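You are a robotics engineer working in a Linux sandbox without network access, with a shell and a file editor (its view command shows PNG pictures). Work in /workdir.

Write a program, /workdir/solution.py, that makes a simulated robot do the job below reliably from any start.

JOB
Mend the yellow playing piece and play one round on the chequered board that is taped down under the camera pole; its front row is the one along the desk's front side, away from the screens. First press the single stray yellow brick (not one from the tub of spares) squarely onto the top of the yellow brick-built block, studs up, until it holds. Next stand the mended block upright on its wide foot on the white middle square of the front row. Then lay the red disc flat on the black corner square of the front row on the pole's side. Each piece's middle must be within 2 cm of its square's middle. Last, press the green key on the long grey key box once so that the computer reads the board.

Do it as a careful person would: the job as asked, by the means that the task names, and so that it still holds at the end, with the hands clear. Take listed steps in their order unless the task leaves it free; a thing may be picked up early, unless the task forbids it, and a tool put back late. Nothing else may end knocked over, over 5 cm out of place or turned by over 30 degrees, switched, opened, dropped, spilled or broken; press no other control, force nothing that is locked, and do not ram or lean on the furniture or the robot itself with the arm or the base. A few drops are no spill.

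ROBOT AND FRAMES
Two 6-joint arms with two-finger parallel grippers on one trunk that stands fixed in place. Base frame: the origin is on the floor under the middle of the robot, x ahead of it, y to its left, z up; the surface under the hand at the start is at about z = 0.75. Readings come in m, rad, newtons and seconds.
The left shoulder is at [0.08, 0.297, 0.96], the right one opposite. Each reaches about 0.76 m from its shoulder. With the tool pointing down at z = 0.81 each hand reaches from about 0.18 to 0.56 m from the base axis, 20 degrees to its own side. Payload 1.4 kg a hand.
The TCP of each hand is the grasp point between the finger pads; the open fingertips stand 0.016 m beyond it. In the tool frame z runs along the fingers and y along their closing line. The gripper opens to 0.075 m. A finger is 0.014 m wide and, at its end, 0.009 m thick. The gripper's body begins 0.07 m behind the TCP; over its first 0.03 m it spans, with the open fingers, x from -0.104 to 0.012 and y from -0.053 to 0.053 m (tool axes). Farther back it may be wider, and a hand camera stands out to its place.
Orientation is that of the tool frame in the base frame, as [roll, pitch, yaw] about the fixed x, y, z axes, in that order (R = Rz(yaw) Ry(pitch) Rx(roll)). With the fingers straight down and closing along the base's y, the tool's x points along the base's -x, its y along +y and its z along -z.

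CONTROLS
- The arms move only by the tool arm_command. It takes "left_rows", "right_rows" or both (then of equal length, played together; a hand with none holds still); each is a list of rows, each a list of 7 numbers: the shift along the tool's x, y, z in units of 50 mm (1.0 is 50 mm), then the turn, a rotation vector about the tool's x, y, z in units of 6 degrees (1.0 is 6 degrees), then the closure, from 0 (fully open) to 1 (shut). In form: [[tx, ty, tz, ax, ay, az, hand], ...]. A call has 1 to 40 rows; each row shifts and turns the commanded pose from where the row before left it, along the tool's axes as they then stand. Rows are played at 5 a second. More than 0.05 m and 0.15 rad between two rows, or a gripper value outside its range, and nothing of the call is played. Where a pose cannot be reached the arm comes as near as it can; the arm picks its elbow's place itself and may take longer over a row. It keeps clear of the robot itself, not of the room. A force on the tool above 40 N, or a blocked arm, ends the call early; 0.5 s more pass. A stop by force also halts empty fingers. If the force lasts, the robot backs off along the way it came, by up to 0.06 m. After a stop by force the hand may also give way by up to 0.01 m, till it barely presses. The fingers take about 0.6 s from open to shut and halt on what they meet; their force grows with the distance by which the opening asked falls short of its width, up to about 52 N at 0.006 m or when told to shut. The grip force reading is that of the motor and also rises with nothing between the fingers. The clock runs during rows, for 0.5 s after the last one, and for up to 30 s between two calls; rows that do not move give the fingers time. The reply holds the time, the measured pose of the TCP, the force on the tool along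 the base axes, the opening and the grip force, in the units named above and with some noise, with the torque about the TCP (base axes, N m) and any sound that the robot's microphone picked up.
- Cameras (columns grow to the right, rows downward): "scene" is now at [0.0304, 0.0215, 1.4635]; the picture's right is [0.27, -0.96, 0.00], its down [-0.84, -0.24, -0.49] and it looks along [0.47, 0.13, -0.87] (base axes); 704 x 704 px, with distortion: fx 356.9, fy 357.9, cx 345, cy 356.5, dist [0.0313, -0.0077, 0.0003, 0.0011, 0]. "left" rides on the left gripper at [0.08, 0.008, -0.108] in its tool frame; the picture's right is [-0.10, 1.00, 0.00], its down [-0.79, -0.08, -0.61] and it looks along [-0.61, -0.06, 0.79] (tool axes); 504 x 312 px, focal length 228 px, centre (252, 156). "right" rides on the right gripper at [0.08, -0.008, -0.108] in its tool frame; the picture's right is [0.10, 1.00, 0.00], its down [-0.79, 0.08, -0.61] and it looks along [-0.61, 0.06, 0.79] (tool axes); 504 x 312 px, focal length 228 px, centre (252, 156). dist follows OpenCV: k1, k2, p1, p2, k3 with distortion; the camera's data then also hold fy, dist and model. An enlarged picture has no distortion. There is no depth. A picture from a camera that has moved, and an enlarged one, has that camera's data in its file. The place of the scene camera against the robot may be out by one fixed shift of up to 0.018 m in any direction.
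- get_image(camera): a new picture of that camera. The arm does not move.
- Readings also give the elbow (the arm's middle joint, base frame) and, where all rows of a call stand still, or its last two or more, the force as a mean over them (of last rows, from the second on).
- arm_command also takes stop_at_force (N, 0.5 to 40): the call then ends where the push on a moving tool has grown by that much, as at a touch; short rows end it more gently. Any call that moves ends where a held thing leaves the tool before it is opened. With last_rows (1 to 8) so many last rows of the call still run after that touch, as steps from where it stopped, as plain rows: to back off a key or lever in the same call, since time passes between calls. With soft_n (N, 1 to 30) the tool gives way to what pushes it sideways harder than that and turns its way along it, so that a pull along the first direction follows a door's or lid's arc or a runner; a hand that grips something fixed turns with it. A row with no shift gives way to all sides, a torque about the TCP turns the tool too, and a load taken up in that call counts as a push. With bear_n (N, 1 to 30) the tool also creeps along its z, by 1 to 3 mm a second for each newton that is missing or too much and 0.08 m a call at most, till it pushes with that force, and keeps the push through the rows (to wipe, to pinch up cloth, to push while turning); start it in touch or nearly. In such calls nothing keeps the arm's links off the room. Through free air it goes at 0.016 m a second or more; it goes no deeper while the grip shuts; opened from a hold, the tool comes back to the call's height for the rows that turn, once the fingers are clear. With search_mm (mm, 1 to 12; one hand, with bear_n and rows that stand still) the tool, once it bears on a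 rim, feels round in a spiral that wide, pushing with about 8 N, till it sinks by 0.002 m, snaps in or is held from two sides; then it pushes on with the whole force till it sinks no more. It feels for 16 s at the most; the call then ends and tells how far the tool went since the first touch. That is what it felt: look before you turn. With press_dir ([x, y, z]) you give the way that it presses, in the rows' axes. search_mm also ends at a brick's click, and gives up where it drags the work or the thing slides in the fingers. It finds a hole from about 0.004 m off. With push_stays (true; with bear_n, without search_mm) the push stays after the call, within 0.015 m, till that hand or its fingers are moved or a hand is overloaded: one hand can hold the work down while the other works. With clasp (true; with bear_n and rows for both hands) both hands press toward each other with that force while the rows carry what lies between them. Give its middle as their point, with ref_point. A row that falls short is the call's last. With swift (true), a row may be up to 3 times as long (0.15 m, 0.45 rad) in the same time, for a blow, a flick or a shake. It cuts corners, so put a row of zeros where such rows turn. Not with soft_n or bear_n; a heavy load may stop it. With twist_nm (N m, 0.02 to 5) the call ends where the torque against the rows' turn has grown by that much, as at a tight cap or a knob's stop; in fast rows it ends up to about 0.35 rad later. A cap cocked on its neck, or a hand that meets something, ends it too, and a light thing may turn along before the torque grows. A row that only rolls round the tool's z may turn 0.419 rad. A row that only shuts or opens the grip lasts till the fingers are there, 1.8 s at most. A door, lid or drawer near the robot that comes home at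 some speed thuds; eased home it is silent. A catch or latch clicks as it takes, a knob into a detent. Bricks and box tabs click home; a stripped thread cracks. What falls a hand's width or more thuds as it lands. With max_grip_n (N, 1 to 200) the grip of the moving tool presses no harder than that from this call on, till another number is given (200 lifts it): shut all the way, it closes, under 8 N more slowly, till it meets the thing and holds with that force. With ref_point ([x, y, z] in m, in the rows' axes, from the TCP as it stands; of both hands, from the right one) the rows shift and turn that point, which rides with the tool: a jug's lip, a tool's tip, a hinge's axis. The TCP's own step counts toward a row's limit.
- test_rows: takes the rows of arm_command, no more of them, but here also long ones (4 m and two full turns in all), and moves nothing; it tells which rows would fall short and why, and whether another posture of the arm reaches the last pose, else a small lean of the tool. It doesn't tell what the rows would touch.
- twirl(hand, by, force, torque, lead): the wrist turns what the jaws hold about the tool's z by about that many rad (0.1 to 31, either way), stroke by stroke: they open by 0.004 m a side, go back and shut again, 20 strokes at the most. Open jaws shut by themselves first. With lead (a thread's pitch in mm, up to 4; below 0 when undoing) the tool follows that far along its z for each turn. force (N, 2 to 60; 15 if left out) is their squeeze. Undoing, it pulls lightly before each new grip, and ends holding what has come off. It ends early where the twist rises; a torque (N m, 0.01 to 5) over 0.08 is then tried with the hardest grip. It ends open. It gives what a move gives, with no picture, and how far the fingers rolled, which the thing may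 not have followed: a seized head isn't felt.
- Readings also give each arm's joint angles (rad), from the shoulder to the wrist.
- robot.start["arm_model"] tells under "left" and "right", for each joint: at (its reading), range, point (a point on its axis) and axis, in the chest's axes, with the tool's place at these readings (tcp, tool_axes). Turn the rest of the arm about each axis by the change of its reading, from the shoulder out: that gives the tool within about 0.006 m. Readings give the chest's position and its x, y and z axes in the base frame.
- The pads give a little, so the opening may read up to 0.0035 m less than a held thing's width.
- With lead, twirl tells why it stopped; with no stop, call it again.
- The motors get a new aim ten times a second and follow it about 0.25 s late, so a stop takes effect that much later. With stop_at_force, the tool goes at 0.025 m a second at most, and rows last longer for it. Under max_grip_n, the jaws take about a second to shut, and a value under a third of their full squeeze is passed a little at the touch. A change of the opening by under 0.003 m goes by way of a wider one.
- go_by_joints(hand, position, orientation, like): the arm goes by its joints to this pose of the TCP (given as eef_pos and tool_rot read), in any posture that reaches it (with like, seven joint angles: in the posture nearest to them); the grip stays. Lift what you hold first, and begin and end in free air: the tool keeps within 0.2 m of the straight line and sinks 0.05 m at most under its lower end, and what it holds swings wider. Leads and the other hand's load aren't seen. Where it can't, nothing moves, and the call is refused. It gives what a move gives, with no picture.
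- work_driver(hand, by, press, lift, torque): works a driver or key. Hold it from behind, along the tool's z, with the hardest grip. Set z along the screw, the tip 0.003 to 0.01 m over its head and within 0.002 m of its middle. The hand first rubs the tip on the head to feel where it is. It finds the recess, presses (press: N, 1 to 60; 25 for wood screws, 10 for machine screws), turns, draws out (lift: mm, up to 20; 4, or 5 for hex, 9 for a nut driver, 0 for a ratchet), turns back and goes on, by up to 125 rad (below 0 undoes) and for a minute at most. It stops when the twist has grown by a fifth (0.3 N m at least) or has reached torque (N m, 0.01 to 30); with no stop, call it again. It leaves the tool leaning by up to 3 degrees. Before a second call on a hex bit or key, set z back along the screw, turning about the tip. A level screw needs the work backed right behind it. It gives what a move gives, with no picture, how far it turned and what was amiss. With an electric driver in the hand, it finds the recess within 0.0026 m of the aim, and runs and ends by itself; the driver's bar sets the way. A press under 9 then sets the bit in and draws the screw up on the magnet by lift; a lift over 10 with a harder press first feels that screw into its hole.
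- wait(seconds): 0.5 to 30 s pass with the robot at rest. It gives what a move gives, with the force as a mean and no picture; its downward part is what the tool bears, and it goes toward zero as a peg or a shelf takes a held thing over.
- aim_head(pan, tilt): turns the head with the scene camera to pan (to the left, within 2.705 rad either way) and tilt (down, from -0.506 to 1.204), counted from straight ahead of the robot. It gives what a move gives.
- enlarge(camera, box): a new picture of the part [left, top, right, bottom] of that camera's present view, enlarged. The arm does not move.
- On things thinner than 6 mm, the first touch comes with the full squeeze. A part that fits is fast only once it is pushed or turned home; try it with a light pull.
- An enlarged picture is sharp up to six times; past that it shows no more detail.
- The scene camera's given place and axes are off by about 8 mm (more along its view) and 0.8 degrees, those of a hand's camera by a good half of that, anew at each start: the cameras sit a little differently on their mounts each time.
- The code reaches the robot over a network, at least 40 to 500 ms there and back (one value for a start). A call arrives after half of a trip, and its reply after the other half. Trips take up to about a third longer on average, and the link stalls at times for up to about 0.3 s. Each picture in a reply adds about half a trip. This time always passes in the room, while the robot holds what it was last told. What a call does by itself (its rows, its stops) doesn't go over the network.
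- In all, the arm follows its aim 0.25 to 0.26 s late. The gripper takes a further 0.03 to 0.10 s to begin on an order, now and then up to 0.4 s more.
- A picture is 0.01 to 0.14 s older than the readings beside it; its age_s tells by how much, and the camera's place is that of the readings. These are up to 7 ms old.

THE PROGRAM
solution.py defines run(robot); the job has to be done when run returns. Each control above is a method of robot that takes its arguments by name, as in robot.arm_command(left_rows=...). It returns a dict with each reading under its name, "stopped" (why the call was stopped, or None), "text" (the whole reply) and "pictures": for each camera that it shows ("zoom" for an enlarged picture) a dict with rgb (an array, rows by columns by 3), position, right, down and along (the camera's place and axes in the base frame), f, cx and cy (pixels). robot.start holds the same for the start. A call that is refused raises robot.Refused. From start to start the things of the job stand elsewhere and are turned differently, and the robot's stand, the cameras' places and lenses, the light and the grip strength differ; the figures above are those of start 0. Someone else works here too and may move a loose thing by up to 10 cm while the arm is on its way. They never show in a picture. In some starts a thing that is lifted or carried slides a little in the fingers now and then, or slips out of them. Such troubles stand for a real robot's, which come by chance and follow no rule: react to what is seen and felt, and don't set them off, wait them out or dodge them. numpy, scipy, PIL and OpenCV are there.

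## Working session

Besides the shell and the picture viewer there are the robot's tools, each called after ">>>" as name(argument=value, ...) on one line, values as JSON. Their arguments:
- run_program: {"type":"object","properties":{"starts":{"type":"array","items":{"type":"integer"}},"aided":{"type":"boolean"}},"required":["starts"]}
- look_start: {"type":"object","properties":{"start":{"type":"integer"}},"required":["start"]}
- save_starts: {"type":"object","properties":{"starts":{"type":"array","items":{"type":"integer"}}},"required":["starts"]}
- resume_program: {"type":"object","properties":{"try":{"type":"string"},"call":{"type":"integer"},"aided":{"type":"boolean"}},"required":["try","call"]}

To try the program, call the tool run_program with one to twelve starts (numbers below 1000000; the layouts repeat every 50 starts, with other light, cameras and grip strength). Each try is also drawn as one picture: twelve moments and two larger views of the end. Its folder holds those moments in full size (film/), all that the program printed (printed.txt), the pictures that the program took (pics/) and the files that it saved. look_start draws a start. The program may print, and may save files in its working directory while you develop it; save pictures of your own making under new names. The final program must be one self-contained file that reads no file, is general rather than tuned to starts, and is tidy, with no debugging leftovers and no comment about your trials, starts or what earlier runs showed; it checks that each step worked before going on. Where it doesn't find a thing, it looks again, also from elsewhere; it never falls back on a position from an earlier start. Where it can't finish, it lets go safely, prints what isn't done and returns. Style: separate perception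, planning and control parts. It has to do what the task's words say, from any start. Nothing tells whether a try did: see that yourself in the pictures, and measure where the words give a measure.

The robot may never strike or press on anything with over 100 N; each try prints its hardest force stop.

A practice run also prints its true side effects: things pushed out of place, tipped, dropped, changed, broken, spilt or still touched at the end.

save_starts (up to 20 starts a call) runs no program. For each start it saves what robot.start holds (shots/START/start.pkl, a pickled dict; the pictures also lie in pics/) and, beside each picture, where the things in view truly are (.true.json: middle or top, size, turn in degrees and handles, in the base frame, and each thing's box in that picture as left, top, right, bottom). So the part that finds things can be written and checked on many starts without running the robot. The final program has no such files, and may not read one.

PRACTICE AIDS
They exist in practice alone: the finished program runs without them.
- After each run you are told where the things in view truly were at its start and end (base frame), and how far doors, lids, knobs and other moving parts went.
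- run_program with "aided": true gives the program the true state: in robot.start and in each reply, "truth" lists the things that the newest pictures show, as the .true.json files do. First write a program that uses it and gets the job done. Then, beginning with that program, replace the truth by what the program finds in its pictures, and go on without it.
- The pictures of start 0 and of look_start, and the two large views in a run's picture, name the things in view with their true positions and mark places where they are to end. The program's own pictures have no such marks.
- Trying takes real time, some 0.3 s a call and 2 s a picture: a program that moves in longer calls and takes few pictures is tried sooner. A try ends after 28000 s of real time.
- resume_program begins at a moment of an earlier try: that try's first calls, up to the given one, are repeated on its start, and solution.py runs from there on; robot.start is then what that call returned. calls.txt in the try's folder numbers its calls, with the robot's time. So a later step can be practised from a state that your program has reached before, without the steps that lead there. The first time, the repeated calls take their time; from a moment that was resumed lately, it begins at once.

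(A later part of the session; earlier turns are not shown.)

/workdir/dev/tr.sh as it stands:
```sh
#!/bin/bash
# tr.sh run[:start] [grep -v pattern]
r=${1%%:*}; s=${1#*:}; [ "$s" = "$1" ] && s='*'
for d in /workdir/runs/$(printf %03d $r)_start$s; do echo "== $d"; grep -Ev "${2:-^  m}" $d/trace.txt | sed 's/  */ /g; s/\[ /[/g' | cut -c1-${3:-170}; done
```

```bash
cd /workdir; cat src/e_chain.py src/f_plan.py dev/logx.py dev/ld.py dev/w.py
```

```text
# ======================================================================================
# Planning
# ======================================================================================

MOVING_JOINTS = [0, 1, 3, 4, 5, 6]
JOINT_STIFFNESS = np.array([80, 80, 80, 10, 10, 10])      # N m / rad
FINGERS_DOWN = turn(Y * np.pi)


def tool_pose(position, yaw, lean=0.0):
    """Fingers down with the hand camera behind; a lean points the fingers forward."""
    return shift(position) @ turn(Z * yaw) @ turn(-Y * lean) @ FINGERS_DOWN


class Chain:
    """The kinematics of one arm: a turret, three parallel joints and two at the wrist."""

    def __init__(self, start, side):
        model = start["arm_model"][side]
        chest = frame(np.array(start["chest axes"]).T, start["chest position"])
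        self.rest = np.array(model["at"])[MOVING_JOINTS]
        self.low, self.high = np.array(model["range"])[MOVING_JOINTS].T
        self.points = apply(chest, np.array(model["point"])[MOVING_JOINTS])
        self.axes = unit(np.array(model["axis"])[MOVING_JOINTS] @ chest[:3, :3].T)
        self.tool = chest @ frame(np.array(model["tool_axes"]).T, model["tcp"])
        self.tool[:3, :3] = Rotation.from_matrix(self.tool[:3, :3]).as_matrix()
        self.turret, shoulder, elbow, forearm_end, hand_joint, roll_joint = self.points
        wrist = hand_joint + self.axes[4] * dot(roll_joint - hand_joint, self.axes[4])
        self.wrist_in_tool = apply(inverse(self.tool), wrist)
        outward, mirror = np.cross(self.axes[1], Z), -np.sign(self.axes[0, 2])
        self.senses = np.array([mirror, 1, 1, 1, mirror, mirror])
        flat = lambda vector: dot(vector, outward) + 1j * dot(vector, Z)
        self.shoulder = flat(shoulder - self.turret)
        self.wrist_link = flat(wrist - forearm_end) / flat(mirror * self.axes[4])
        self.upper_arm, self.forearm = abs(flat(elbow - shoulder)), abs(flat(forearm_end - elbow))
        self.zero = self.rest - self.senses * self._link_angles(self.tool)

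    def forward(self, angles):
        """The tool's pose and the Jacobian."""
        axes, origin = np.eye(3), np.zeros(3)
        places, directions = np.zeros((2, 6, 3))
        for i, (point, axis) in enumerate(zip(self.points, self.axes)):
            places[i], directions[i] = axes @ point + origin, axes @ axis
            axes = axes @ rotation(axis * (angles[i] - self.rest[i]))
            origin = places[i] - axes @ point
        pose = frame(axes, origin) @ self.tool
        return pose, np.r_[np.cross(directions, pose[:3, 3] - places).T, directions.T]

    def _link_angles(self, poses):
        wrist = poses[..., :3, :3] @ self.wrist_in_tool + poses[..., :3, 3] - self.turret
        outward = unit(wrist * [1, 1, 0])
        across, back, camera_side = np.cross(Z, outward), -poses[..., :3, 2], poses[..., :3, 0]
        flat = lambda vector: dot(vector, outward) + 1j * dot(vector, Z)
        hinge = unit(np.cross(across, back))
        reach = flat(wrist) - self.wrist_link * flat(hinge) - self.shoulder
        cosine = (abs(reach) ** 2 - self.upper_arm ** 2 - self.forearm ** 2) / (2 * self.upper_arm * self.forearm)
        bend = np.arccos(np.clip(cosine, -1, 1))
        upper = np.angle(reach) + np.angle(self.upper_arm + self.forearm * np.exp(1j * bend))
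        return np.stack([-np.arctan2(outward[..., 1], outward[..., 0]), -upper, bend,
                         upper - bend - np.angle(flat(hinge)), -np.arcsin(np.clip(dot(back, across), -1, 1)),
                         np.arctan2(dot(camera_side, np.cross(hinge, back)), -dot(camera_side, hinge))], -1)

    def solve(self, poses):
        """Joint angles for any number of tool poses; out of reach, the elbow is straight."""
        return self.senses * self._link_angles(poses) + self.zero

    def slack(self, poses):
        """How far, in radians, the most cramped joint stays from its limit or from a straight elbow."""
        angles = self.solve(poses)
        room = np.minimum(angles - self.low, self.high - angles)
        room[..., 2] = np.minimum(room[..., 2], (angles[..., 2] - self.zero[2] - 0.2) / 2)
        return room.min(-1)


FINGERTIP = 16 * MM                            # beyond the TCP
FINGER_PLAY = 7 * MM                           # left open on each side of a piece
TIP_HEIGHTS = {BRICK: 4.5 * MM, BLOCK: 15 * MM, MENDED: 19 * MM, DISC: 0.0}
LEANS = np.arange(0, 56, 5) * DEG
AMPLE_SLACK, AMPLE_ROOM = 0.35, 14 * MM

Obstacle = namedtuple("Obstacle", "pose size")
Grasp = namedtuple("Grasp", "hold axis width lean")          # hold: the piece's pose in the tool frame
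Transfer = namedtuple("Transfer", "merit side grasp goal")


def gripper_points(opening):
    """Points on the outside of the fingers, of the gripper's body and of the hand camera."""
    finger = np.array([[5, 0, 15], [-5, 0, 15], [7, 9, 12], [-7, 9, 12], [8, 11, -5], [-22, 9, -5],
                       [8, 15, -22], [-38, 12, -22], [8, 20, -40], [-45, 20, -40]]) * MM + Y * opening / 2
    body = list(itertools.product(np.linspace(-104, 12, 6), np.linspace(-53, 53, 5), (-70, -100)))
    camera = CORNERS * [20, 28, 12] @ rotation(-Y * 38 * DEG).T + [87, 0, -117]
    return np.r_[finger, finger * [1, -1, 1], np.array(body) * MM, camera * MM]


def piece_obstacles(piece, pose):
    boxes = piece.boxes or [(piece.middle, np.r_[2 * DISC_RADIUS, 2 * DISC_RADIUS, DISC_HEIGHT])]
    return [Obstacle(pose @ shift(middle + Z * MM), size + Z * 2 * MM) for middle, size in boxes]


def fixed_obstacles(board, pole, keys):
    """The pole with its flange, the key box, and the screens behind the board."""
    return [Obstacle(board @ shift(pole), np.array([0.022, 0.022, 1.0])),
            Obstacle(board @ shift(pole), np.array([0.045, 0.045, 0.05])),
            Obstacle(keys @ shift([0.076, 0, -0.02]), np.array([0.2, 0.08, 0.04])),
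            Obstacle(board @ shift([0.21, 0, 0]), np.array([0.2, 0.8, 1.0]))]


def clearance(tools, points, obstacles):
    """For each tool pose, the least distance of the points from the obstacles, and of those
    behind the fingers from the desk."""
    placed = apply(tools, points)
    room = placed[..., points[:, 2] < -30 * MM, 2].min(-1) - BOARD_LEVEL
    for pose, size in obstacles:
        beyond = abs(apply(inverse(pose), placed)) - size / 2
        distance = np.linalg.norm(np.maximum(beyond, 0), axis=-1) + np.minimum(beyond.max(-1), 0)
        room = np.minimum(room, distance.min(-1))
    return room


def comfort(chain, tools, opening, obstacles):
    """1 or more where the joints and the gripper have ample room, below 0 where they have none."""
    values = chain.slack(tools) / AMPLE_SLACK
    near = values > 0
    if near.any():
        room = clearance(tools[near], gripper_points(opening), obstacles)
        values[near] = np.minimum(values[near], room / AMPLE_ROOM)
    return values


def grasps_of(piece, pose):
    """The ways of pinching a resting piece, the tool leaning about its closing line."""
    corners = apply(pose, piece.corners)
    bottom, top = corners[:, 2].min(), corners[:, 2].max()
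    tips = bottom + (TIP_HEIGHTS[piece] if is_upright(pose) else 2 * MM)
    pinch = apply(pose, Z * max(piece.height / 2, piece.height - BRICK_SIZE[2]))
    contact = FINGERTIP - min(top - tips, 20 * MM) / 2
    for (axis, width), flip, lean in itertools.product(piece.widths, (-1, 1), LEANS):
        line = pose[:3, :3] @ axis
        if abs(line[2]) < 0.35:
            tool = tool_pose(pinch, heading(line) + flip * np.pi / 2, lean) @ shift(-Z * contact)
            tool[2, 3] = tips + FINGERTIP * np.cos(lean) + 3 * MM * abs(np.sin(lean))
            yield Grasp(inverse(tool) @ pose, axis, width, lean)


def plan_transfer(chains, piece, pose, goals, costs, obstacles, goal_obstacles):
    """The arm, the grasp and the goal with which a piece is moved most comfortably."""
    transfers = []
    for grasp in grasps_of(piece, pose):
        opening, to_tool = grasp.width + 2 * FINGER_PLAY, inverse(grasp.hold)
        for side, chain in chains.items():
            pick = comfort(chain, (pose @ to_tool)[None], opening, obstacles)[0]
            if pick > 0:
                place = comfort(chain, goals @ to_tool, opening - FINGER_PLAY, goal_obstacles)
                merits = np.minimum(np.minimum(pick, place), 1) + 0.1 * (np.tanh(pick) + np.tanh(place))
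                merits -= costs + 0.2 * abs(grasp.lean)
                transfers.append(Transfer(merits.max(), side, grasp, goals[merits.argmax()]))
    return max(transfers, key=lambda transfer: transfer.merit, default=None)


def goals_on_block(block):
    """The brick's two poses on top of the block."""
    return np.array([block @ shift(Z * BLOCK.height) @ turn(Z * yaw) for yaw in (0, np.pi)]), 0.0


def goals_on_square(square, offsets):
    """Poses near a square's middle, and costs that grow with the distance from the first offset."""
    options = list(itertools.product(offsets, np.arange(0, 360, 15) * DEG))
    goals = np.array([square @ shift(offset) @ turn(Z * yaw) for offset, yaw in options])
    return goals, np.array([np.linalg.norm(offset - offsets[0]) / (80 * MM) for offset, _ in options])


def plan_key_press(chains, cap, obstacles):
    """The arm and the tool pose that put the shut fingertips on a key's cap."""
    options = list(itertools.product(np.arange(0, 360, 10) * DEG, LEANS))
    tools = np.array([tool_pose(cap, yaw, lean) @ shift([-3 * MM * bool(lean), 0, -FINGERTIP])
                      for yaw, lean in options])
    plans = []
    for side, chain in chains.items():
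        values = comfort(chain, tools, 0, obstacles)
        merits = np.minimum(values, 1) + 0.1 * np.tanh(values) - 0.2 * np.array(options)[:, 1]
        merits -= 0.05 * abs(chain.solve(tools)[:, -1])
        plans.append((merits.max(), side, tools[merits.argmax()]))
    return max(plans, key=lambda plan: plan[0])


def straight_way(start, goal, step):
    """Poses on the line to a goal, a row apart."""
    way = difference(goal, start)
    count = int(np.ceil(max(np.linalg.norm(way[:3]) / step, np.linalg.norm(way[3:]) / 0.1, 1)))
    return [displaced(start, way * (i + 1) / count) for i in range(count)]


def plan_route(chain, start, goal, points, obstacles):
    """Waypoints to a goal. They follow the joints, raised or drawn in as far as the obstacles ask."""
    shares = np.linspace(0, 1, int(abs(chain.solve(goal) - chain.solve(start)).max() / 0.06) + 3)
    direct = np.array([chain.forward(chain.solve(start) * (1 - s) + chain.solve(goal) * s)[0] for s in shares])
    direct[[0, -1]] = start, goal
    wanted = min(25 * MM, clearance(direct[[0, -1]], points, obstacles).min() - 2 * MM)
    inward = unit((chain.turret - direct[:, :3, 3]) * [1, 1, 0]) * np.sqrt(np.sin(np.pi * shares).clip(0))[:, None]
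    routes = []
    for lift, pull in sorted(itertools.product((0, 0.02, 0.05, 0.08), (0, 0.04, 0.08)), key=sum):
        route = direct.copy()
        heights = np.maximum([start[2, 3], goal[2, 3]], min(start[2, 3], goal[2, 3]) + lift)
        route[:, 2, 3] = np.interp(shares, [0, 1], heights)
        route[:, :3, 3] += inward * pull
        routes.append((min(clearance(route, points, obstacles).min(), wanted), [*route, goal]))
    return max(routes, key=lambda option: option[0])[1]
# appended to the program for development only
import pickle as _pk, time as _tm, sys as _sys, builtins as _bi, traceback as _tb
np.set_printoptions(precision=1,suppress=True,linewidth=200)
LOG=[]; _F=open('trace.txt','w'); _ST={}
def tr(*a): _bi.print(*a,file=_F,flush=True)
def print(*a): _bi.print(*a); tr('PRINT',*a)
def desc(T): return np.r_[T[:3,3]*1e3,np.degrees([-T[1,2],T[0,2],heading(T[:3,0])])]
def mmdeg(d): return np.r_[d[:3]*1e3,np.degrees(d[3:])]
def _who(k=2,n=3):
    f=_sys._getframe(k); o=[]
    while f and len(o)<n:
        if f.f_code.co_name not in('follow','move','act','look','<lambda>','w','<genexpr>'): o.append(f.f_code.co_name)
        f=f.f_back
    return '<'.join(o)
_act=Link.act
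def act(self,control,**k):
    r=_act(self,control,**k); LOG.append(dict(kind='move',control=control,args=k,r={a:b for a,b in r.items() if a not in('pictures','truth','arm_model')})); _ST['n']=_ST.get('n',0)+1
    a=_sys._getframe(1).f_locals.get('self')
    if isinstance(a,Arm): tr('  m%d %s %s t%.0f'%(_ST['n'],a.side[0],_who(2,2),r['time']),a.pose[:3,3]*1e3,'lag',mmdeg(difference(a.command,a.pose))[:3],'F%.1f op%.1f'%(a.force,a.opening*1e3),r['stopped'] or '',r.get('heard') or '')
    elif r.get('heard'): tr('HEARD',r['heard'])
    if r.get('heard') or r['stopped']: _bi.print('t%.0f'%r['time'],_who(2,2),r.get('heard') or '',(r['stopped'] or '')[:80])
    return r
Link.act=act
_pic=Link.picture
def picture(self,*a): _ST['n']=_ST.get('n',0)+1; return _pic(self,*a)
Link.picture=picture
_look=Camera.look
def look(self,*a,**k):
    v=_look(self,*a,**k); d=dict(v.__dict__); d['open']=np.packbits(v.open>0); d['rgb']=cv2.imencode('.png',v.rgb)[1]
    arm=getattr(self,'arm',None)
    LOG.append(dict(kind='pic',i=sum(l['kind']=='pic' for l in LOG),cam=self.name,tag=_who(2,1),view=d,tool=arm and arm.pose,opening=arm and arm.opening,time=self.link.readings['time'],fits=[],calls=[],at=a[:2])); v.log=LOG[-1]; return v
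Camera.look=look
def _name(s): return [k for k,v in globals().items() if v is s][0]
def _note(view,shape,s,T,what):
    if hasattr(view,'log'):
        view.log['fits'].append((s,T,_name(shape),view.project(apply(T,shape.visible_edges(T,view.origin)[0])))); tr(' p%d %s %s %s %.2f'%(view.log['i'],view.log['tag'],what,_name(shape),s),desc(T))
_fp=fit_piece
def fit_piece(view,piece,*a,**k):
    _ST['in']=[]; T,e=_fp(view,piece,*a,**k); c=_ST.pop('in'); view.log['calls'].append(('fit_piece',_name(piece),a,k))
    if T is None: tr(' p%d %s %s NONE'%(view.log['i'],view.log['tag'],_name(piece)),['%.2f'%x for x,_ in c])
    else: _note(view,piece,[x for x,t in c if t is T][0],T,'e%.0f o%.2f up%.1f'%(e,OutlineFitter(view,piece.colour,T[:3,3]).score(piece,T),T[2,2]))
    return T,e
_fb=fit_board
def fit_board(view,*a):
    s,T=_fb(view,*a); view.log['calls'].append(('fit_board','BOARD',a,{})); _note(view,BOARD,s,T,'board'); return s,T
_search=EdgeFitter.search
def search(self,shape,*a,**k):
    s,T=_search(self,shape,*a,**k)
    if 'in' in _ST: _ST['in'].append((s,T))
    else: self.view.log['calls'].append(('search',_name(shape),a,k)); _note(self.view,shape,s,T,'edges')
    return s,T
EdgeFitter.search=search
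def _wrap(name,show):
    f=globals()[name]
    def w(*a,**k):
        r=f(*a,**k); tr(name,None if r is None else show(r)); return r
    globals()[name]=w
_wrap('gauge_hold',lambda H:desc(FINGERS_DOWN@H)); _wrap('find_pole',lambda p:p*1e3); _wrap('is_taped',str)
_wrap('find_pieces',lambda d:'; '.join('%s %s'%(p.name,desc(T)) for p,T in d.items()))
_wrap('plan_transfer',lambda t:'%s m%.2f w%.0f lean%.0f goal %s'%(t.side,t.merit,t.grasp.width*1e3,t.grasp.lean/DEG,desc(t.goal)))
_wrap('calibrate_mount',lambda T:T[:3,3]*1e3); _wrap('facing_front',desc)
_run=run
def run(robot):
    t0=_tm.process_time()
    try: _run(robot)
    except Exception: tr(_tb.format_exc()); raise
    finally: tr('cpu %.0f'%(_tm.process_time()-t0)); _pk.dump(dict(log=LOG,start=robot.start),open('log.pkl','wb'))
import sys,pickle,glob,time; sys.path.insert(0,'/workdir/dev')
exec(''.join(open(f).read() for f in sorted(glob.glob('/workdir/src/*.py'))))
from mont import mont; from lay import layout
np.set_printoptions(precision=1,suppress=True,linewidth=220)
def desc(T): return np.r_[T[:3,3]*1e3,np.degrees([-T[1,2],T[0,2],heading(T[:3,0])])]
def mmdeg(d): return np.r_[d[:3]*1e3,np.degrees(d[3:])]
def start(i): return pickle.load(open(f'/workdir/shots/{i}/start.pkl','rb'))
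def runlog(n,s='*'): return pickle.load(open(sorted(glob.glob('/workdir/runs/%03d_start%s'%(n,s)))[0]+'/log.pkl','rb'))
def mkview(l):
    v=View.__new__(View); v.__dict__.update(l['view'])
    if v.rgb.ndim<3: v.rgb=cv2.imdecode(v.rgb,1); v.open=np.unpackbits(v.open)[:v.size.prod()].reshape(v.size[::-1]).astype(np.float32)
    if not hasattr(v,'open'): v.open=np.ones(v.size[::-1],np.float32)
    return v
def pics(D): return [l for l in D['log'] if l['kind']=='pic']
def over(v,S,T,s=1.0,im=None):
    im=cv2.resize(v.rgb,None,fx=s,fy=s,interpolation=cv2.INTER_CUBIC) if im is None else im
    for u in v.project(apply(T,S.visible_edges(T,v.origin)[0])): cv2.circle(im,tuple(np.round(((u+.5)*s-.5)*16).astype(int)),8,(255,0,255),-1,cv2.LINE_AA,4)
    return im
# python3 w.py run[:start] sel cols scale [nofits] [fullsize]: montage of logged views with fits
import pickle,sys,glob; sys.path.insert(0,'/workdir/dev'); from mont import *
ims=[]
for spec in sys.argv[1].split('+'):
  for d in sorted(glob.glob("/workdir/runs/%03d_start%s"%(int(spec.split(":")[0]),(spec.split(":")+["*"])[1]))):
    P=[l for l in pickle.load(open(d+'/log.pkl','rb'))['log'] if l['kind']=='pic']
    sel=sys.argv[2].split(',') if len(sys.argv)>2 and sys.argv[2] else None
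    if sel: sel=[x for s in sel for x in ([str(i) for i in range(int(s.split('-')[0]),int(s.split('-')[1])+1)] if '-' in s else [s])]
    for k,l in enumerate(P):
      if sel is None or l['tag'] in sel or str(k) in sel:
        im=cv2.imdecode(l['view']['rgb'],1)
        if (len(sys.argv)<=5 or sys.argv[5]=='f') and l['fits']:
            f=max(l['fits'],key=lambda f:f[0])
            for u in f[3]: cv2.circle(im,tuple(np.round(np.clip(u,-999,999)*16).astype(int)),6 if im.shape[0]<400 else 20,(0,90,255),-1,cv2.LINE_AA,4)
        if im.shape[0]>312: im=cv2.resize(im,(312,312),interpolation=cv2.INTER_AREA) if len(sys.argv)<=6 else im
        cv2.putText(im,'s%s p%d %s %s'%(d.split('start')[1],k,l['tag'][:11],' '.join('%.2f'%f[0] for f in l['fits'])),(4,16),0,0.5,(0,255,255),1); ims.append(im)
mont(ims,int(sys.argv[3]) if len(sys.argv)>3 else 4,'/workdir/dev/m1.png',float(sys.argv[4]) if len(sys.argv)>4 else 0.8)
```

```bash
cd /workdir; ls runs | tail -3; wc -l runs/016_start0/trace.txt; dev/tr.sh 16:0 xxx 150 | sed -n 75,200p
```

```text
015_start30
015_start38
016_start0
475 runs/016_start0/trace.txt
 p30 track_piece e224 o0.95 up1.0 BLOCK 0.76 [290.3 103. 750.6 -2.7 -1.6 129.9]
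 m71 l run_in<seat_brick t92 [289.1 108.2 800. ] lag [-0.5 -0.9 0.2] F-0.1 op30.6 
 m72 l run_in<seat_brick t94 [291.5 106.2 806.6] lag [-1.4 0. -3.1] F2.0 op30.6 
 m73 l run_in<seat_brick t96 [289.8 107.7 802.3] lag [-0.6 -0.6 -2. ] F2.1 op30.6 
 m74 l run_in<seat_brick t98 [291.8 106.8 804.1] lag [-1.7 -0.3 -2.8] F1.8 op30.5 
 p31 gauge_hold edges BRICK 0.75 [290.5 104.1 784.3 -3.7 -2.1 128.7]
gauge_hold [-1.4 -0. -20. -0. -2.9 90. ]
 p32 track_piece e234 o0.95 up1.0 BLOCK 0.77 [288.4 103.8 751. -2.6 -1.5 130.1]
 m77 l run_in<seat_brick t100 [290. 107.5 802.7] lag [-2.8 -0. -1.9] F0.5 op30.5 
 m78 l run_in<seat_brick t102 [287.7 108. 804.5] lag [-1.5 -0.2 -2.7] F1.9 op30.5 
 m79 l run_in<seat_brick t105 [289. 107.6 803.7] lag [-1.6 -0. -2.8] F2.2 op30.5 
 p33 gauge_hold edges BRICK 0.73 [287.5 105. 784.1 -3.1 -1.9 128.6]
 p33 gauge_hold edges BRICK 0.73 [287.5 105. 784.1 -3.1 -1.9 128.6]
gauge_hold [-1.7 0. -19.7 -0. -2.8 90. ]
 p34 track_piece e236 o0.95 up1.0 BLOCK 0.77 [288.2 103.1 751.1 -2.6 -1.6 129.9]
 m82 l rise<seat_brick t108 [289.1 107.4 799.1] lag [-1.7 0.2 -6.5] F5.2 op30.5 
 p35 track_piece e225 o0.94 up1.0 BLOCK 0.76 [288.2 103.5 750.6 -2.2 -1.9 130. ]
 m84 l press<press_brick_on t110 [289. 107.3 797. ] lag [-3.4 4. -8.8] F6.5 op30.5 
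 m85 l press<press_brick_on t111 [288.9 107.2 796.3] lag [-5.1 7.9 -12.5] F9.2 op30.5 
 m86 l press<press_brick_on t113 [288.8 107.5 796. ] lag [-6.7 11.3 -16.6] F10.7 op30.5 
 m87 l press<press_brick_on t114 [288.5 107.2 795.5] lag [-8.2 15.3 -20.5] F13.9 op30.5 
 m88 l press<press_brick_on t115 [288.3 107.2 795.2] lag [-8.8 17.2 -22.4] F15.5 op30.5 
 m89 l press_brick_on<mend t117 [288.1 105.9 797.5] lag [-0.7 1.7 -4.9] F4.1 op30.5 
 m90 l press_brick_on<mend t119 [285.1 107.7 811.4] lag [3. -1.8 4.1] F-2.8 op30.5 
 p36 gauge_hold edges BRICK 0.74 [283.6 105.3 790.9 -3.9 -0. 129. ]
 p36 gauge_hold edges BRICK 0.74 [283.6 105.3 790.9 -3.9 -0. 129. ]
gauge_hold [-1.2 -0. -20.6 -0. -1.7 90. ]
 p37 track_piece e236 o0.95 up1.0 BLOCK 0.76 [287.5 102.4 751.6 -2.7 -1.5 130. ]
 m93 l run_in<seat_brick t121 [289. 105.6 807.5] lag [1.5 -1.3 1.5] F-0.4 op30.5 
 m94 l run_in<seat_brick t123 [290.8 104.7 809.6] lag [-1.9 0.1 -3.2] F2.4 op30.5 
 m95 l run_in<seat_brick t126 [287.2 106.3 804.6] lag [-1.6 -0.1 -2.8] F1.9 op30.5 
 p38 gauge_hold edges BRICK 0.73 [286. 104.1 784.8 -1.4 -2.5 129.1]
 p38 gauge_hold edges BRICK 0.73 [286. 104.1 784.8 -1.4 -2.5 129.1]
gauge_hold [-1.5 0.1 -19.9 0. -3.3 90. ]
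 p39 track_piece e233 o0.96 up1.0 BLOCK 0.76 [287.2 102.2 751.4 -3. -1. 130.1]
 m98 l rise<seat_brick t128 [287.9 105.7 799.4] lag [-2.3 0.5 -6.3] F4.7 op30.5 
 p40 track_piece e229 o0.95 up1.0 BLOCK 0.76 [286.9 102.2 750.7 -2.3 -2. 130.3]
 m100 l press<press_brick_on t130 [287.1 105.9 797.1] lag [-3.4 4.1 -8.4] F6.2 op30.5 
 m101 l press<press_brick_on t132 [287.1 106.2 796.6] lag [-5.3 7.6 -12.2] F8.9 op30.5 
 m102 l press<press_brick_on t133 [287. 106.4 796.2] lag [-7.1 11.1 -16.1] F10.8 op30.5 
 m103 l press<press_brick_on t135 [286.7 106.3 795.7] lag [-8.6 14.9 -19.9] F13.8 op30.5 
 m104 l press<press_brick_on t136 [286.7 106.6 795.2] lag [-10.5 18.3 -23.7] F15.8 op30.5 
 m105 l press<press_brick_on t137 [286.3 106.3 794.9] lag [-10.8 20.1 -25.2] F17.1 op30.5 
 m106 l press_brick_on<mend t139 [286.2 104.8 797.6] lag [-0.6 1.4 -4.5] F3.4 op30.5 
 m107 l press_brick_on<mend t141 [282.8 107.5 810.8] lag [3.4 -2.7 4.8] F-3.0 op30.5 
 p41 gauge_hold edges BRICK 0.74 [281.4 105.2 790.8 -2.9 -1. 129.5]
 p41 gauge_hold edges BRICK 0.74 [281.4 105.2 790.8 -2.9 -1. 129.5]
gauge_hold [-1.4 -0. -20.1 -0. -2.1 90. ]
 p42 track_piece e235 o0.95 up1.0 BLOCK 0.76 [286.2 102.3 752. -2.8 -1.1 130.2]
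 m110 l run_in<seat_brick t143 [288.3 104.9 810.6] lag [1.9 -1.3 -1.1] F1.6 op30.5 
 m111 l run_in<seat_brick t146 [289.4 105.1 805.7] lag [-0.6 -0.1 -2.1] F1.4 op30.5 
 m112 l run_in<seat_brick t148 [287. 105.8 806. ] lag [-0.8 0.4 -3.4] F2.2 op30.5 
 m113 l run_in<seat_brick t150 [287.3 107. 803.8] lag [-1.3 -0.3 -2.5] F1.1 op30.5 
 p43 gauge_hold edges BRICK 0.74 [285.9 104.7 784. -2. -1.8 129.3]
 p43 gauge_hold edges BRICK 0.74 [285.9 104.7 784. -2. -1.8 129.3]
gauge_hold [-1.5 0. -19.9 -0. -3.2 90. ]
 p44 track_piece e222 o0.95 up1.0 BLOCK 0.75 [285.9 101.9 751.1 -2.7 -1.5 130.2]
 m116 l run_in<seat_brick t152 [286.6 106.2 802.4] lag [-1.4 -0.5 -1.2] F1.3 op30.5 
 m117 l run_in<seat_brick t154 [286.9 105.2 805.2] lag [-1.8 0.3 -2.8] F1.6 op30.5 
 m118 l run_in<seat_brick t156 [286.5 106.2 803.8] lag [-1.8 0.1 -3. ] F1.8 op30.5 
 p45 gauge_hold edges BRICK 0.72 [284.8 103.6 784.3 -2.9 -1.4 129.3]
 p45 gauge_hold edges BRICK 0.72 [284.8 103.6 784.3 -2.9 -1.4 129.3]
gauge_hold [-1.7 0. -19.7 -0. -2.9 90. ]
 p46 track_piece e225 o0.96 up1.0 BLOCK 0.75 [285.7 102. 751.3 -3. -0.9 130.3]
 m121 l rise<seat_brick t159 [287.1 105.7 799.2] lag [-2.4 0.6 -6.6] F5.1 op30.5 
 p47 track_piece e232 o0.96 up1.0 BLOCK 0.77 [286. 101.9 750.4 -2.5 -1.7 130.2]
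 m123 l press<press_brick_on t161 [286.4 105.8 797. ] lag [-3.5 4.3 -8.8] F6.4 op30.5 
 m124 l press<press_brick_on t163 [286.4 106.1 796.5] lag [-5.2 7.8 -12.7] F8.5 op30.5 
 m125 l press<press_brick_on t164 [286.6 106.3 796. ] lag [-7.1 11.3 -16.6] F10.9 op30.5 
 m126 l press<press_brick_on t165 [286.5 106.4 795.6] lag [-8.7 14.9 -20.6] F13.9 op30.5 
 m127 l press<press_brick_on t167 [285.9 106.5 795.1] lag [-9.7 18.5 -24.4] F17.2 op30.5 
 m128 l press<press_brick_on t168 [286. 106.9 794.9] lag [-10.5 19.6 -26. ] F16.9 op30.5 
 m129 l press<press_brick_on t169 [285.4 106.3 794.7] lag [-10.7 22.2 -28.1] F18.3 op30.5 
 m130 l press_brick_on<mend t171 [286. 104.6 797.3] lag [-1.3 1.7 -4.7] F3.9 op30.5 
 m131 l press_brick_on<mend t173 [282.3 107.1 810.4] lag [3.7 -2.5 4.9] F-2.6 op30.5 
 p48 gauge_hold edges BRICK 0.75 [280.4 104.5 790.7 -3.7 -0.4 130. ]
 p48 gauge_hold edges BRICK 0.75 [280.4 104.5 790.7 -3.7 -0.4 130. ]
gauge_hold [-1.5 0. -19.9 -0. -2.5 90. ]
 p49 track_piece e233 o0.95 up1.0 BLOCK 0.76 [284.6 101.3 751.8 -2.7 -1.4 130.3]
PRINT Could not press the brick onto the block: the brick does not hold
 m134 l rise<put_back t176 [283. 106.9 830.4] lag [3. -2.3 4.9] F-2.4 op30.5 
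 m135 l travel<put_back t180 [271.1 223.2 811.6] lag [0.7 -0.1 1. ] F-0.8 op30.5 
 m136 l run_in<put_back t182 [272.2 222.9 812.1] lag [0.3 0.2 1.5] F-1.6 op30.5 
 m137 l run_in<put_back t184 [273.6 224.2 816.6] lag [-1.4 -0.9 -2.6] F1.4 op30.5 
 m138 l rise<touch_down t185 [273.5 224.2 816.6] lag [-1.3 -0.9 -2.6] F1.5 op30.5 
 m139 l rise<touch_down t186 [273.7 223.9 814.1] lag [-1.5 -0.6 -2.1] F1.8 op30.5 
 m140 l rise<touch_down t187 [273. 224.1 812.1] lag [-0.8 -0.8 -2.1] F2.1 op30.5 
 m141 l rise<touch_down t188 [273.4 224.2 810.2] lag [-1.2 -0.9 -2.2] F2.5 op30.5 
 m142 l rise<touch_down t190 [273.6 224.1 808. ] lag [-1.4 -0.8 -2. ] F1.9 op30.5 
 m143 l rise<touch_down t191 [273.5 224.4 805.9] lag [-1.3 -1.1 -1.9] F2.4 op30.5 
 m144 l rise<touch_down t192 [273.8 224.4 804.5] lag [-1.6 -1.1 -2.5] F2.1 op30.5 
 m145 l rise<touch_down t193 [274.5 224. 802.5] lag [-2.3 -0.7 -2.5] F2.5 op30.5 
 m146 l rise<touch_down t194 [273.9 224.1 800.7] lag [-1.7 -0.8 -2.7] F1.8 op30.5 
 m147 l rise<touch_down t196 [273.1 224.2 798.4] lag [-0.9 -0.9 -2.4] F2.1 op30.5 
 m148 l rise<touch_down t197 [273.4 224.1 795.7] lag [-1.2 -0.8 -1.7] F2.2 op30.5 
 m149 l rise<touch_down t198 [273.4 224.5 794.1] lag [-1.2 -1.2 -2.1] F2.2 op30.5 
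 m150 l rise<touch_down t199 [273.8 224.5 792.7] lag [-1.6 -1.2 -2.7] F2.2 op30.5 
 m151 l rise<touch_down t200 [273.2 224.2 789.7] lag [-1. -0.9 -1.7] F2.7 op30.5 
 m152 l rise<touch_down t201 [273.1 224.5 788. ] lag [-0.9 -1.2 -2. ] F2.7 op30.5 
 m153 l rise<touch_down t202 [273.3 224.8 786.4] lag [-1.1 -1.5 -2.4] F2.1 op30.5 
 m154 l rise<touch_down t204 [273.3 224.4 784.2] lag [-1.1 -1.1 -2.2] F1.8 op30.5 
 m155 l rise<touch_down t205 [273. 224.2 782.4] lag [-0.8 -0.9 -2.4] F2.1 op30.5 
 m156 l rise<touch_down t206 [273.5 224.3 780.2] lag [-1.3 -1. -2.2] F2.2 op30.5 
 m157 l rise<touch_down t207 [273.6 224.2 778.5] lag [-1.4 -0.9 -2.5] F2.4 op30.5 
 m158 l rise<touch_down t208 [273.7 224. 776.2] lag [-1.5 -0.7 -2.2] F2.4 op30.5 
 m159 l rise<touch_down t209 [273.1 224.6 774.2] lag [-0.9 -1.3 -2.2] F1.8 op30.5 
 m160 l rise<touch_down t211 [273.5 224.7 771.9] lag [-1.3 -1.4 -1.9] F2.5 op30.5 
 m161 l rise<touch_down t212 [272.9 224.5 770.3] lag [-0.7 -1.2 -2.3] F2.1 op30.5 
 m162 l rise<touch_down t213 [273.2 224.6 768.5] lag [-1. -1.3 -2.5] F1.7 op30.5 
 m163 l rise<touch_down t214 [273.5 224.6 767.6] lag [-1.3 -1.3 -3.6] F4.9 op30.5 
 m164 l rise<touch_down t215 [273.4 224.5 767.4] lag [-1.2 -1.2 -5.4] F6.6 op30.5 
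 m165 l set_opening<release t216 [272.2 224.6 765.4] lag [-0. -1.3 -3.4] F4.3 op38.4 
 m166 l rise<release t219 [267.4 225.7 819. ] lag [4.8 -2.4 3. ] F-2.7 op38.4 
 m167 l rise<recover t221 [269.2 225.2 878.8] lag [3. -1.9 3.2] F-2.5 op38.4 
 m168 l travel<park t224 [259. 380.3 966.7] lag [1. -0.3 3.3] F-3.0 op38.4 
 p51 find_pieces BRICK NONE ['0.63', '0.56', '0.72', '0.64']
 p51 find_pieces e259 o0.93 up1.0 BLOCK 0.72 [292.4 110.8 749.8 -0. -0. 129.1]
 p51 find_pieces e157 o0.83 up1.0 MENDED 0.63 [294.9 111.7 734. -0. -0. 129.1]
 p52 find_pieces e125 o0.91 up1.0 BRICK 0.73 [282. 230.1 741.3 0. 0. 89.3]
 p52 find_pieces BLOCK NONE ['0.35', '0.28', '0.28', '0.57']
 p52 find_pieces MENDED NONE ['0.30', '0.25', '0.35', '0.28']
 p53 find_pieces DISC NONE []
 p54 find_pieces e72 o0.96 up1.0 DISC 0.90 [259.2 28.6 756.6 -0. -0. 0.1]
find_pieces block [292.3 110.8 750. -0. -0. 129.1]; brick [279.1 227.3 750. -0. 0. 89.3]; disc [261.3 28.9 750. -0. 0. 0.1]
plan_transfer left m1.20 w32 lean0 goal [292.3 110.8 778.8 -0. -0. 129.1]
 m176 l travel<pick_up t237 [279.4 229.5 833.9] lag [-0.3 -2.2 -3.4] F2.0 op45.4 
```

```bash
cd /workdir; dev/tr.sh 16:0 xxx 150 | sed -n 200,330p | grep -v "gauge_hold edges" | grep -v "touch_down t[23][0-9]*.*F[12]\."
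```

```text
 m176 l travel<pick_up t237 [279.4 229.5 833.9] lag [-0.3 -2.2 -3.4] F2.0 op45.4 
 p56 sight_piece e122 o0.93 up1.0 BRICK 0.76 [273.6 221.3 748.8 0.5 -4.1 91. ]
 m179 l pick_up<start_transfer t238 [270.7 223.3 829.2] lag [1.4 -2.2 0.1] F-1.0 op45.4 
 m180 l run_in<pick_up t240 [273.7 220.6 786.3] lag [-1.1 -1.8 -3.1] F1.6 op45.4 
 m181 l run_in<pick_up t242 [269.8 220.9 781.5] lag [0.3 -1.7 -1.5] F1.9 op45.4 
 m182 l run_in<pick_up t245 [272.9 220.3 784. ] lag [-1.5 -1. -2.4] F2.3 op45.4 
 p57 track_piece e125 o0.93 up1.0 BRICK 0.76 [272.4 222.1 747.5 -1.3 -1.1 90.8]
 m184 l run_in<pick_up t246 [268.1 223.9 779.8] lag [2.2 -2. -0.3] F0.4 op45.4 
 m185 l run_in<pick_up t248 [274.4 222.5 784. ] lag [-0.5 -1.6 -2.4] F2.0 op45.4 
 m186 l run_in<pick_up t250 [272.2 223.2 782.1] lag [-0.9 -1.9 -2.7] F1.3 op45.4 
 p58 track_piece e129 o0.92 up1.0 BRICK 0.77 [272. 222.8 747.7 -1.5 -1. 90.6]
 m188 l rise<pick_up t252 [272.5 223.1 768.5] lag [-1.2 -1.8 -3. ] F2.7 op45.4 
 p59 track_piece e119 o0.91 up1.0 BRICK 0.75 [271.8 223.5 747.6 -1.5 -3.8 90.4]
 m190 l rise<pick_up t254 [272.4 223.1 768.5] lag [-1.1 -1.8 -3.2] F1.6 op45.4 
 m191 l set_opening<pick_up t255 [271.6 223.1 768.1] lag [-0.3 -1.8 -2.8] F2.2 op30.6 
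 m192 l rise<pick_up t257 [266.7 224.1 797.5] lag [4.6 -2.8 2.8] F-3.1 op30.6 
gauge_hold [-0.4 -0.1 -21. -0. -2. 90. ]
 m194 l travel<carry_over t262 [299.6 121.7 824.8] lag [1.3 -3.8 -0.1] F0.5 op30.6 
gauge_hold [-0.7 0. -20.8 -0. -0.2 90. ]
 p63 sight_piece e202 o0.95 up1.0 BLOCK 0.71 [284.9 100.5 751. -2.9 -0.9 130.3]
 m198 l mend<work t264 [282.6 108.9 817.4] lag [1.8 -4.4 3. ] F-1.6 op30.6 
 p64 track_piece e231 o0.95 up1.0 BLOCK 0.76 [284.9 99.8 751.9 -2.8 -1.6 130.2]
 m200 l run_in<seat_brick t265 [287.1 101.3 811.6] lag [-1.2 -2.8 -3.2] F1.7 op30.6 
 m201 l run_in<seat_brick t268 [283.3 102. 804.9] lag [-0.5 -1.8 -2.6] F1.6 op30.6 
 m202 l run_in<seat_brick t270 [284.5 102.1 806.1] lag [-0.9 -1. -3.3] F2.1 op30.6 
 m203 l run_in<seat_brick t272 [283.7 103. 804.5] lag [-0.6 -1.1 -2.4] F1.6 op30.6 
gauge_hold [-0.3 0. -21.2 -0. -1.9 90. ]
 p66 track_piece e230 o0.96 up1.0 BLOCK 0.76 [284.1 100.3 751.4 -3. -0.9 130.3]
 m206 l rise<seat_brick t274 [284.3 102.6 800.5] lag [-1.2 -0.7 -5.6] F3.8 op30.6 
 p67 track_piece e233 o0.94 up1.0 BLOCK 0.76 [284.4 99.2 751. -2.7 -1.6 130. ]
 m208 l rise<seat_brick t276 [280.2 105.3 801.5] lag [2.9 -3.4 3.4] F-2.1 op30.6 
 m209 l run_in<seat_brick t277 [281.9 102.5 804.3] lag [4.7 -3.5 3.9] F-1.4 op30.6 
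 m210 l run_in<seat_brick t280 [288.9 99.8 811.9] lag [-0.5 -0.8 -3.1] F2.0 op30.6 
 m211 l run_in<seat_brick t282 [283.4 103.1 804.4] lag [-0.2 -1.5 -2.6] F1.5 op30.6 
 m212 l run_in<seat_brick t284 [283.8 101.9 805.4] lag [-0.4 -0.9 -3.1] F2.5 op30.6 
gauge_hold [-0.3 0. -21.1 -0. -2. 90. ]
 p69 track_piece e226 o0.94 up1.0 BLOCK 0.75 [279.4 99.2 751.1 -2.8 -1.5 130.5]
 m215 l run_in<seat_brick t286 [278.2 103.3 803. ] lag [0.3 -1.7 -1.2] F1.1 op30.6 
 m216 l run_in<seat_brick t288 [277.5 103. 805.1] lag [1.7 -2.2 -1.5] F0.6 op30.6 
 m217 l run_in<seat_brick t290 [281.2 100.9 806.3] lag [-0.7 -0.7 -2.9] F2.0 op30.6 
 m218 l run_in<seat_brick t292 [278.6 102.4 805.4] lag [-0.4 -0.6 -3.4] F1.6 op30.6 
gauge_hold [-0.4 -0. -21. -0. -1.9 90. ]
 p71 track_piece e221 o0.95 up1.0 BLOCK 0.75 [278.5 100.2 751.4 -3. -1.1 130.5]
 m221 l run_in<seat_brick t294 [277. 104. 803.2] lag [0.9 -0.7 -1.6] F1.2 op30.6 
 m222 l run_in<seat_brick t296 [278.4 104.4 805.3] lag [0.7 -1.3 -1.9] F2.0 op30.6 
gauge_hold [-0.7 -0. -20.4 -0. -2.1 90. ]
 p73 track_piece e233 o0.94 up1.0 BLOCK 0.77 [278. 100.1 751. -2.7 -1.4 130.4]
 m225 l rise<seat_brick t299 [279.9 103.8 799.9] lag [-0.8 -0.7 -5.6] F4.5 op30.6 
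 p74 track_piece e236 o0.95 up1.0 BLOCK 0.77 [279.7 100.3 750.4 -2.8 -1.7 130.7]
 m227 l press<press_brick_on t301 [279.7 103.8 798.4] lag [-2.4 3.1 -8.5] F6.2 op30.6 
 m228 l press<press_brick_on t302 [279.3 104.4 797.6] lag [-3.9 6.4 -11.9] F9.2 op30.6 
 m229 l press<press_brick_on t304 [279.3 104.7 797.2] lag [-5.7 9.9 -15.8] F11.7 op30.6 
 m230 l press<press_brick_on t305 [279. 104.5 797.1] lag [-6.2 11.9 -17.7] F12.0 op30.6 
 m231 l press<press_brick_on t306 [279.4 104.6 797.7] lag [-7.3 13.2 -19.8] F14.2 op30.6 snap
 m232 l press_brick_on<mend t308 [279.6 103.3 799.2] lag [-0.5 -0.2 -4.9] F3.9 op30.6 
 m233 l press_brick_on<mend t310 [275.1 106.8 812.2] lag [4.5 -3.5 5. ] F-2.8 op30.6 
gauge_hold [-1.1 0. -20.2 -0. -0.8 90. ]
 p76 track_piece e252 o0.95 up1.0 BLOCK 0.79 [273.7 102.9 763.7 -3.2 -0.3 130.5]
 m236 l run_in<set_down t312 [283.1 102.2 809.9] lag [0.8 -2.1 0.4] F-0.4 op30.6 
 m237 l run_in<set_down t314 [280. 102.9 807.4] lag [0.2 -1.5 -1.8] F1.7 op30.6 
 m238 l run_in<set_down t316 [280.3 102.6 806.4] lag [-0.7 -0.5 -2.9] F2.1 op30.6 
 m240 l rise<touch_down t319 [280.5 102.5 799.4] lag [-0.9 -0.4 -5. ] F4.5 op30.6 
 m241 l rise<touch_down t320 [280.6 102.6 799.3] lag [-1. -0.5 -6.9] F5.5 op30.6 
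 m242 l set_opening<release t321 [280.3 102.4 794.8] lag [-0.7 -0.3 -2.4] F2.2 op38.5 
 m243 l rise<release t323 [275.6 105.9 847.6] lag [4. -3.8 4.8] F-2.3 op38.5 
 m244 l travel<park t329 [258.5 380.3 966.2] lag [1.5 -0.3 3.8] F-2.2 op38.5 
 p78 find_pieces BRICK NONE ['0.70', '0.63', '0.67', '0.63']
 p78 find_pieces e160 o0.84 up1.0 BLOCK 0.66 [285.2 111.7 760. 0. 0. 129.6]
 p78 find_pieces e268 o0.93 up1.0 MENDED 0.70 [287.8 112.6 743.8 0. -0. 129.6]
 p79 find_pieces DISC NONE []
 p80 find_pieces e72 o0.96 up1.0 DISC 0.90 [259.3 28.6 756.4 -0. -0. 0.2]
find_pieces mended block [285.6 111.6 750. 0. -0. 129.6]; disc [261.3 28.9 750. -0. 0. 0.2]
plan_transfer left m1.19 w32 lean0 goal [487. 162.2 753. -0. 0. 164.8]
 m251 l travel<pick_up t340 [286.1 113.3 848.3] lag [-0.5 -1.7 -3.3] F2.0 op45.2 
 p82 sight_piece e225 o0.95 up1.0 MENDED 0.72 [278.9 99.6 750.9 -2.8 -1.3 130.7]
 m254 l pick_up<start_transfer t342 [277.3 105.5 843.3] lag [0.8 -4.2 2.6] F-1.0 op45.2 
 m255 l run_in<pick_up t344 [278.8 101. 817.9] lag [-0.6 -2.5 -1.3] F2.1 op45.2 
 m256 l run_in<pick_up t346 [276.5 102.2 814.3] lag [0.4 -2. -1.6] F1.3 op45.2 
 p83 track_piece e259 o0.94 up1.0 MENDED 0.75 [277.4 100.9 751.1 -2.9 -1.4 130.6]
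 m258 l rise<pick_up t348 [277.7 101.2 787.7] lag [-0.8 -1. -3.2] F2.1 op45.2 
 p84 track_piece e258 o0.95 up1.0 MENDED 0.76 [276.9 102.3 750.9 -2.7 -1.3 130.8]
 m260 l rise<pick_up t350 [277.6 101.2 785.5] lag [-0.7 -1. -2.7] F2.1 op45.2 
 m261 l set_opening<pick_up t352 [276.5 102.3 783.8] lag [0.4 -2.1 -1. ] F0.8 op31.5 
 m262 l rise<pick_up t354 [272.7 104.8 812.1] lag [4.2 -4.6 5.7] F-3.7 op31.5 
gauge_hold [1.3 0. -32.8 0. 0.2 90. ]
 m264 l travel<carry_over t358 [484.4 161. 823.7] lag [2.3 -0.2 -2.9] F-0.1 op31.5 
gauge_hold [1.5 0. -33.1 0. 0.2 90. ]
 p87 place board BOARD 0.92 [541.8 159.9 757.3 -2. -1.6 1.2]
 m267 l place<work t361 [476.3 163.3 805.9] lag [5.2 -2. 7.8] F-1.3 op31.5 
 p88 place board BOARD 0.91 [542. 160.2 758.8 -2.1 -1.8 1.3]
 m269 l place<work t363 [477.9 163.5 808.2] lag [3.7 -2. 6.8] F-1.5 op31.5 
gauge_hold [1.4 0.1 -33. 0. 0.2 90. ]
 m271 l run_in<set_down t365 [484.2 161.4 804. ] lag [1.1 -1.8 -1.4] F1.2 op31.5 
 m272 l run_in<set_down t367 [484. 161.5 798.9] lag [-1.3 -1.7 -4.4] F0.8 op31.5 
 m273 l run_in<set_down t369 [481.4 162.4 796.1] lag [-1.1 -2.5 -4.7] F0.9 op31.5 
 m277 l rise<touch_down t374 [482.4 162.2 786.7] lag [-2.1 -2.3 -7.5] F3.3 op31.5 
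 m278 l set_opening<release t376 [481.4 162.3 784.1] lag [-1.1 -2.4 -4.9] F1.6 op38.3 
 m279 l rise<release t378 [476.1 162.8 829.2] lag [4.2 -2.9 10. ] F-2.7 op38.3 
 m280 l travel<park t385 [261.6 382. 968.3] lag [-1.6 -2. 1.7] F0.7 op38.3 
 p91 find_pieces BRICK NONE ['0.58', '0.50', '0.47', '0.48']
 p91 find_pieces BLOCK NONE ['0.53', '0.44', '0.42', '0.48']
 p91 find_pieces e211 o0.92 up1.0 MENDED 0.64 [489.1 166.5 743.4 -0. -0. 165.6]
 p92 find_pieces DISC NONE []
 p93 find_pieces e72 o0.94 up1.0 DISC 0.90 [259.1 28.6 756.9 -0. -0. 0.2]
find_pieces mended block [482.9 164.2 753. 0. 0. 165.6]; disc [261.2 28.9 750. -0. 0. 0.2]
plan_transfer left m1.18 w49 lean0 goal [486.8 98.2 753. -0. 0. -150.2]
 m287 l travel<pick_up t401 [314.2 119.6 859. ] lag [-0.1 -1.9 -1.3] F1.5 op63.4 
 m288 l travel<pick_up t404 [262.5 31. 827.2] lag [-1.3 -2.1 -1.2] F1.4 op63.4 
 p95 sight_piece e73 o0.96 up1.0 DISC 0.90 [245.6 12.8 752.3 -4.1 1. 2.7]
 m291 l pick_up<start_transfer t405 [245.9 17.9 822.8] lag [-0.1 -3.9 5.4] F-1.1 op63.4 
 m292 l run_in<pick_up t406 [246.8 16.6 822.6] lag [-0.8 -5.6 -35.9] F-0.4 op63.4 
 m293 l run_in<pick_up t407 [246.8 16.6 822.6] lag [-1.5 -7.3 -77.3] F-1.5 op63.4 
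 m294 l run_in<pick_up t408 [246.7 16.6 822.6] lag [-2.2 -8.9 -118.7] F-0.3 op63.4 
```

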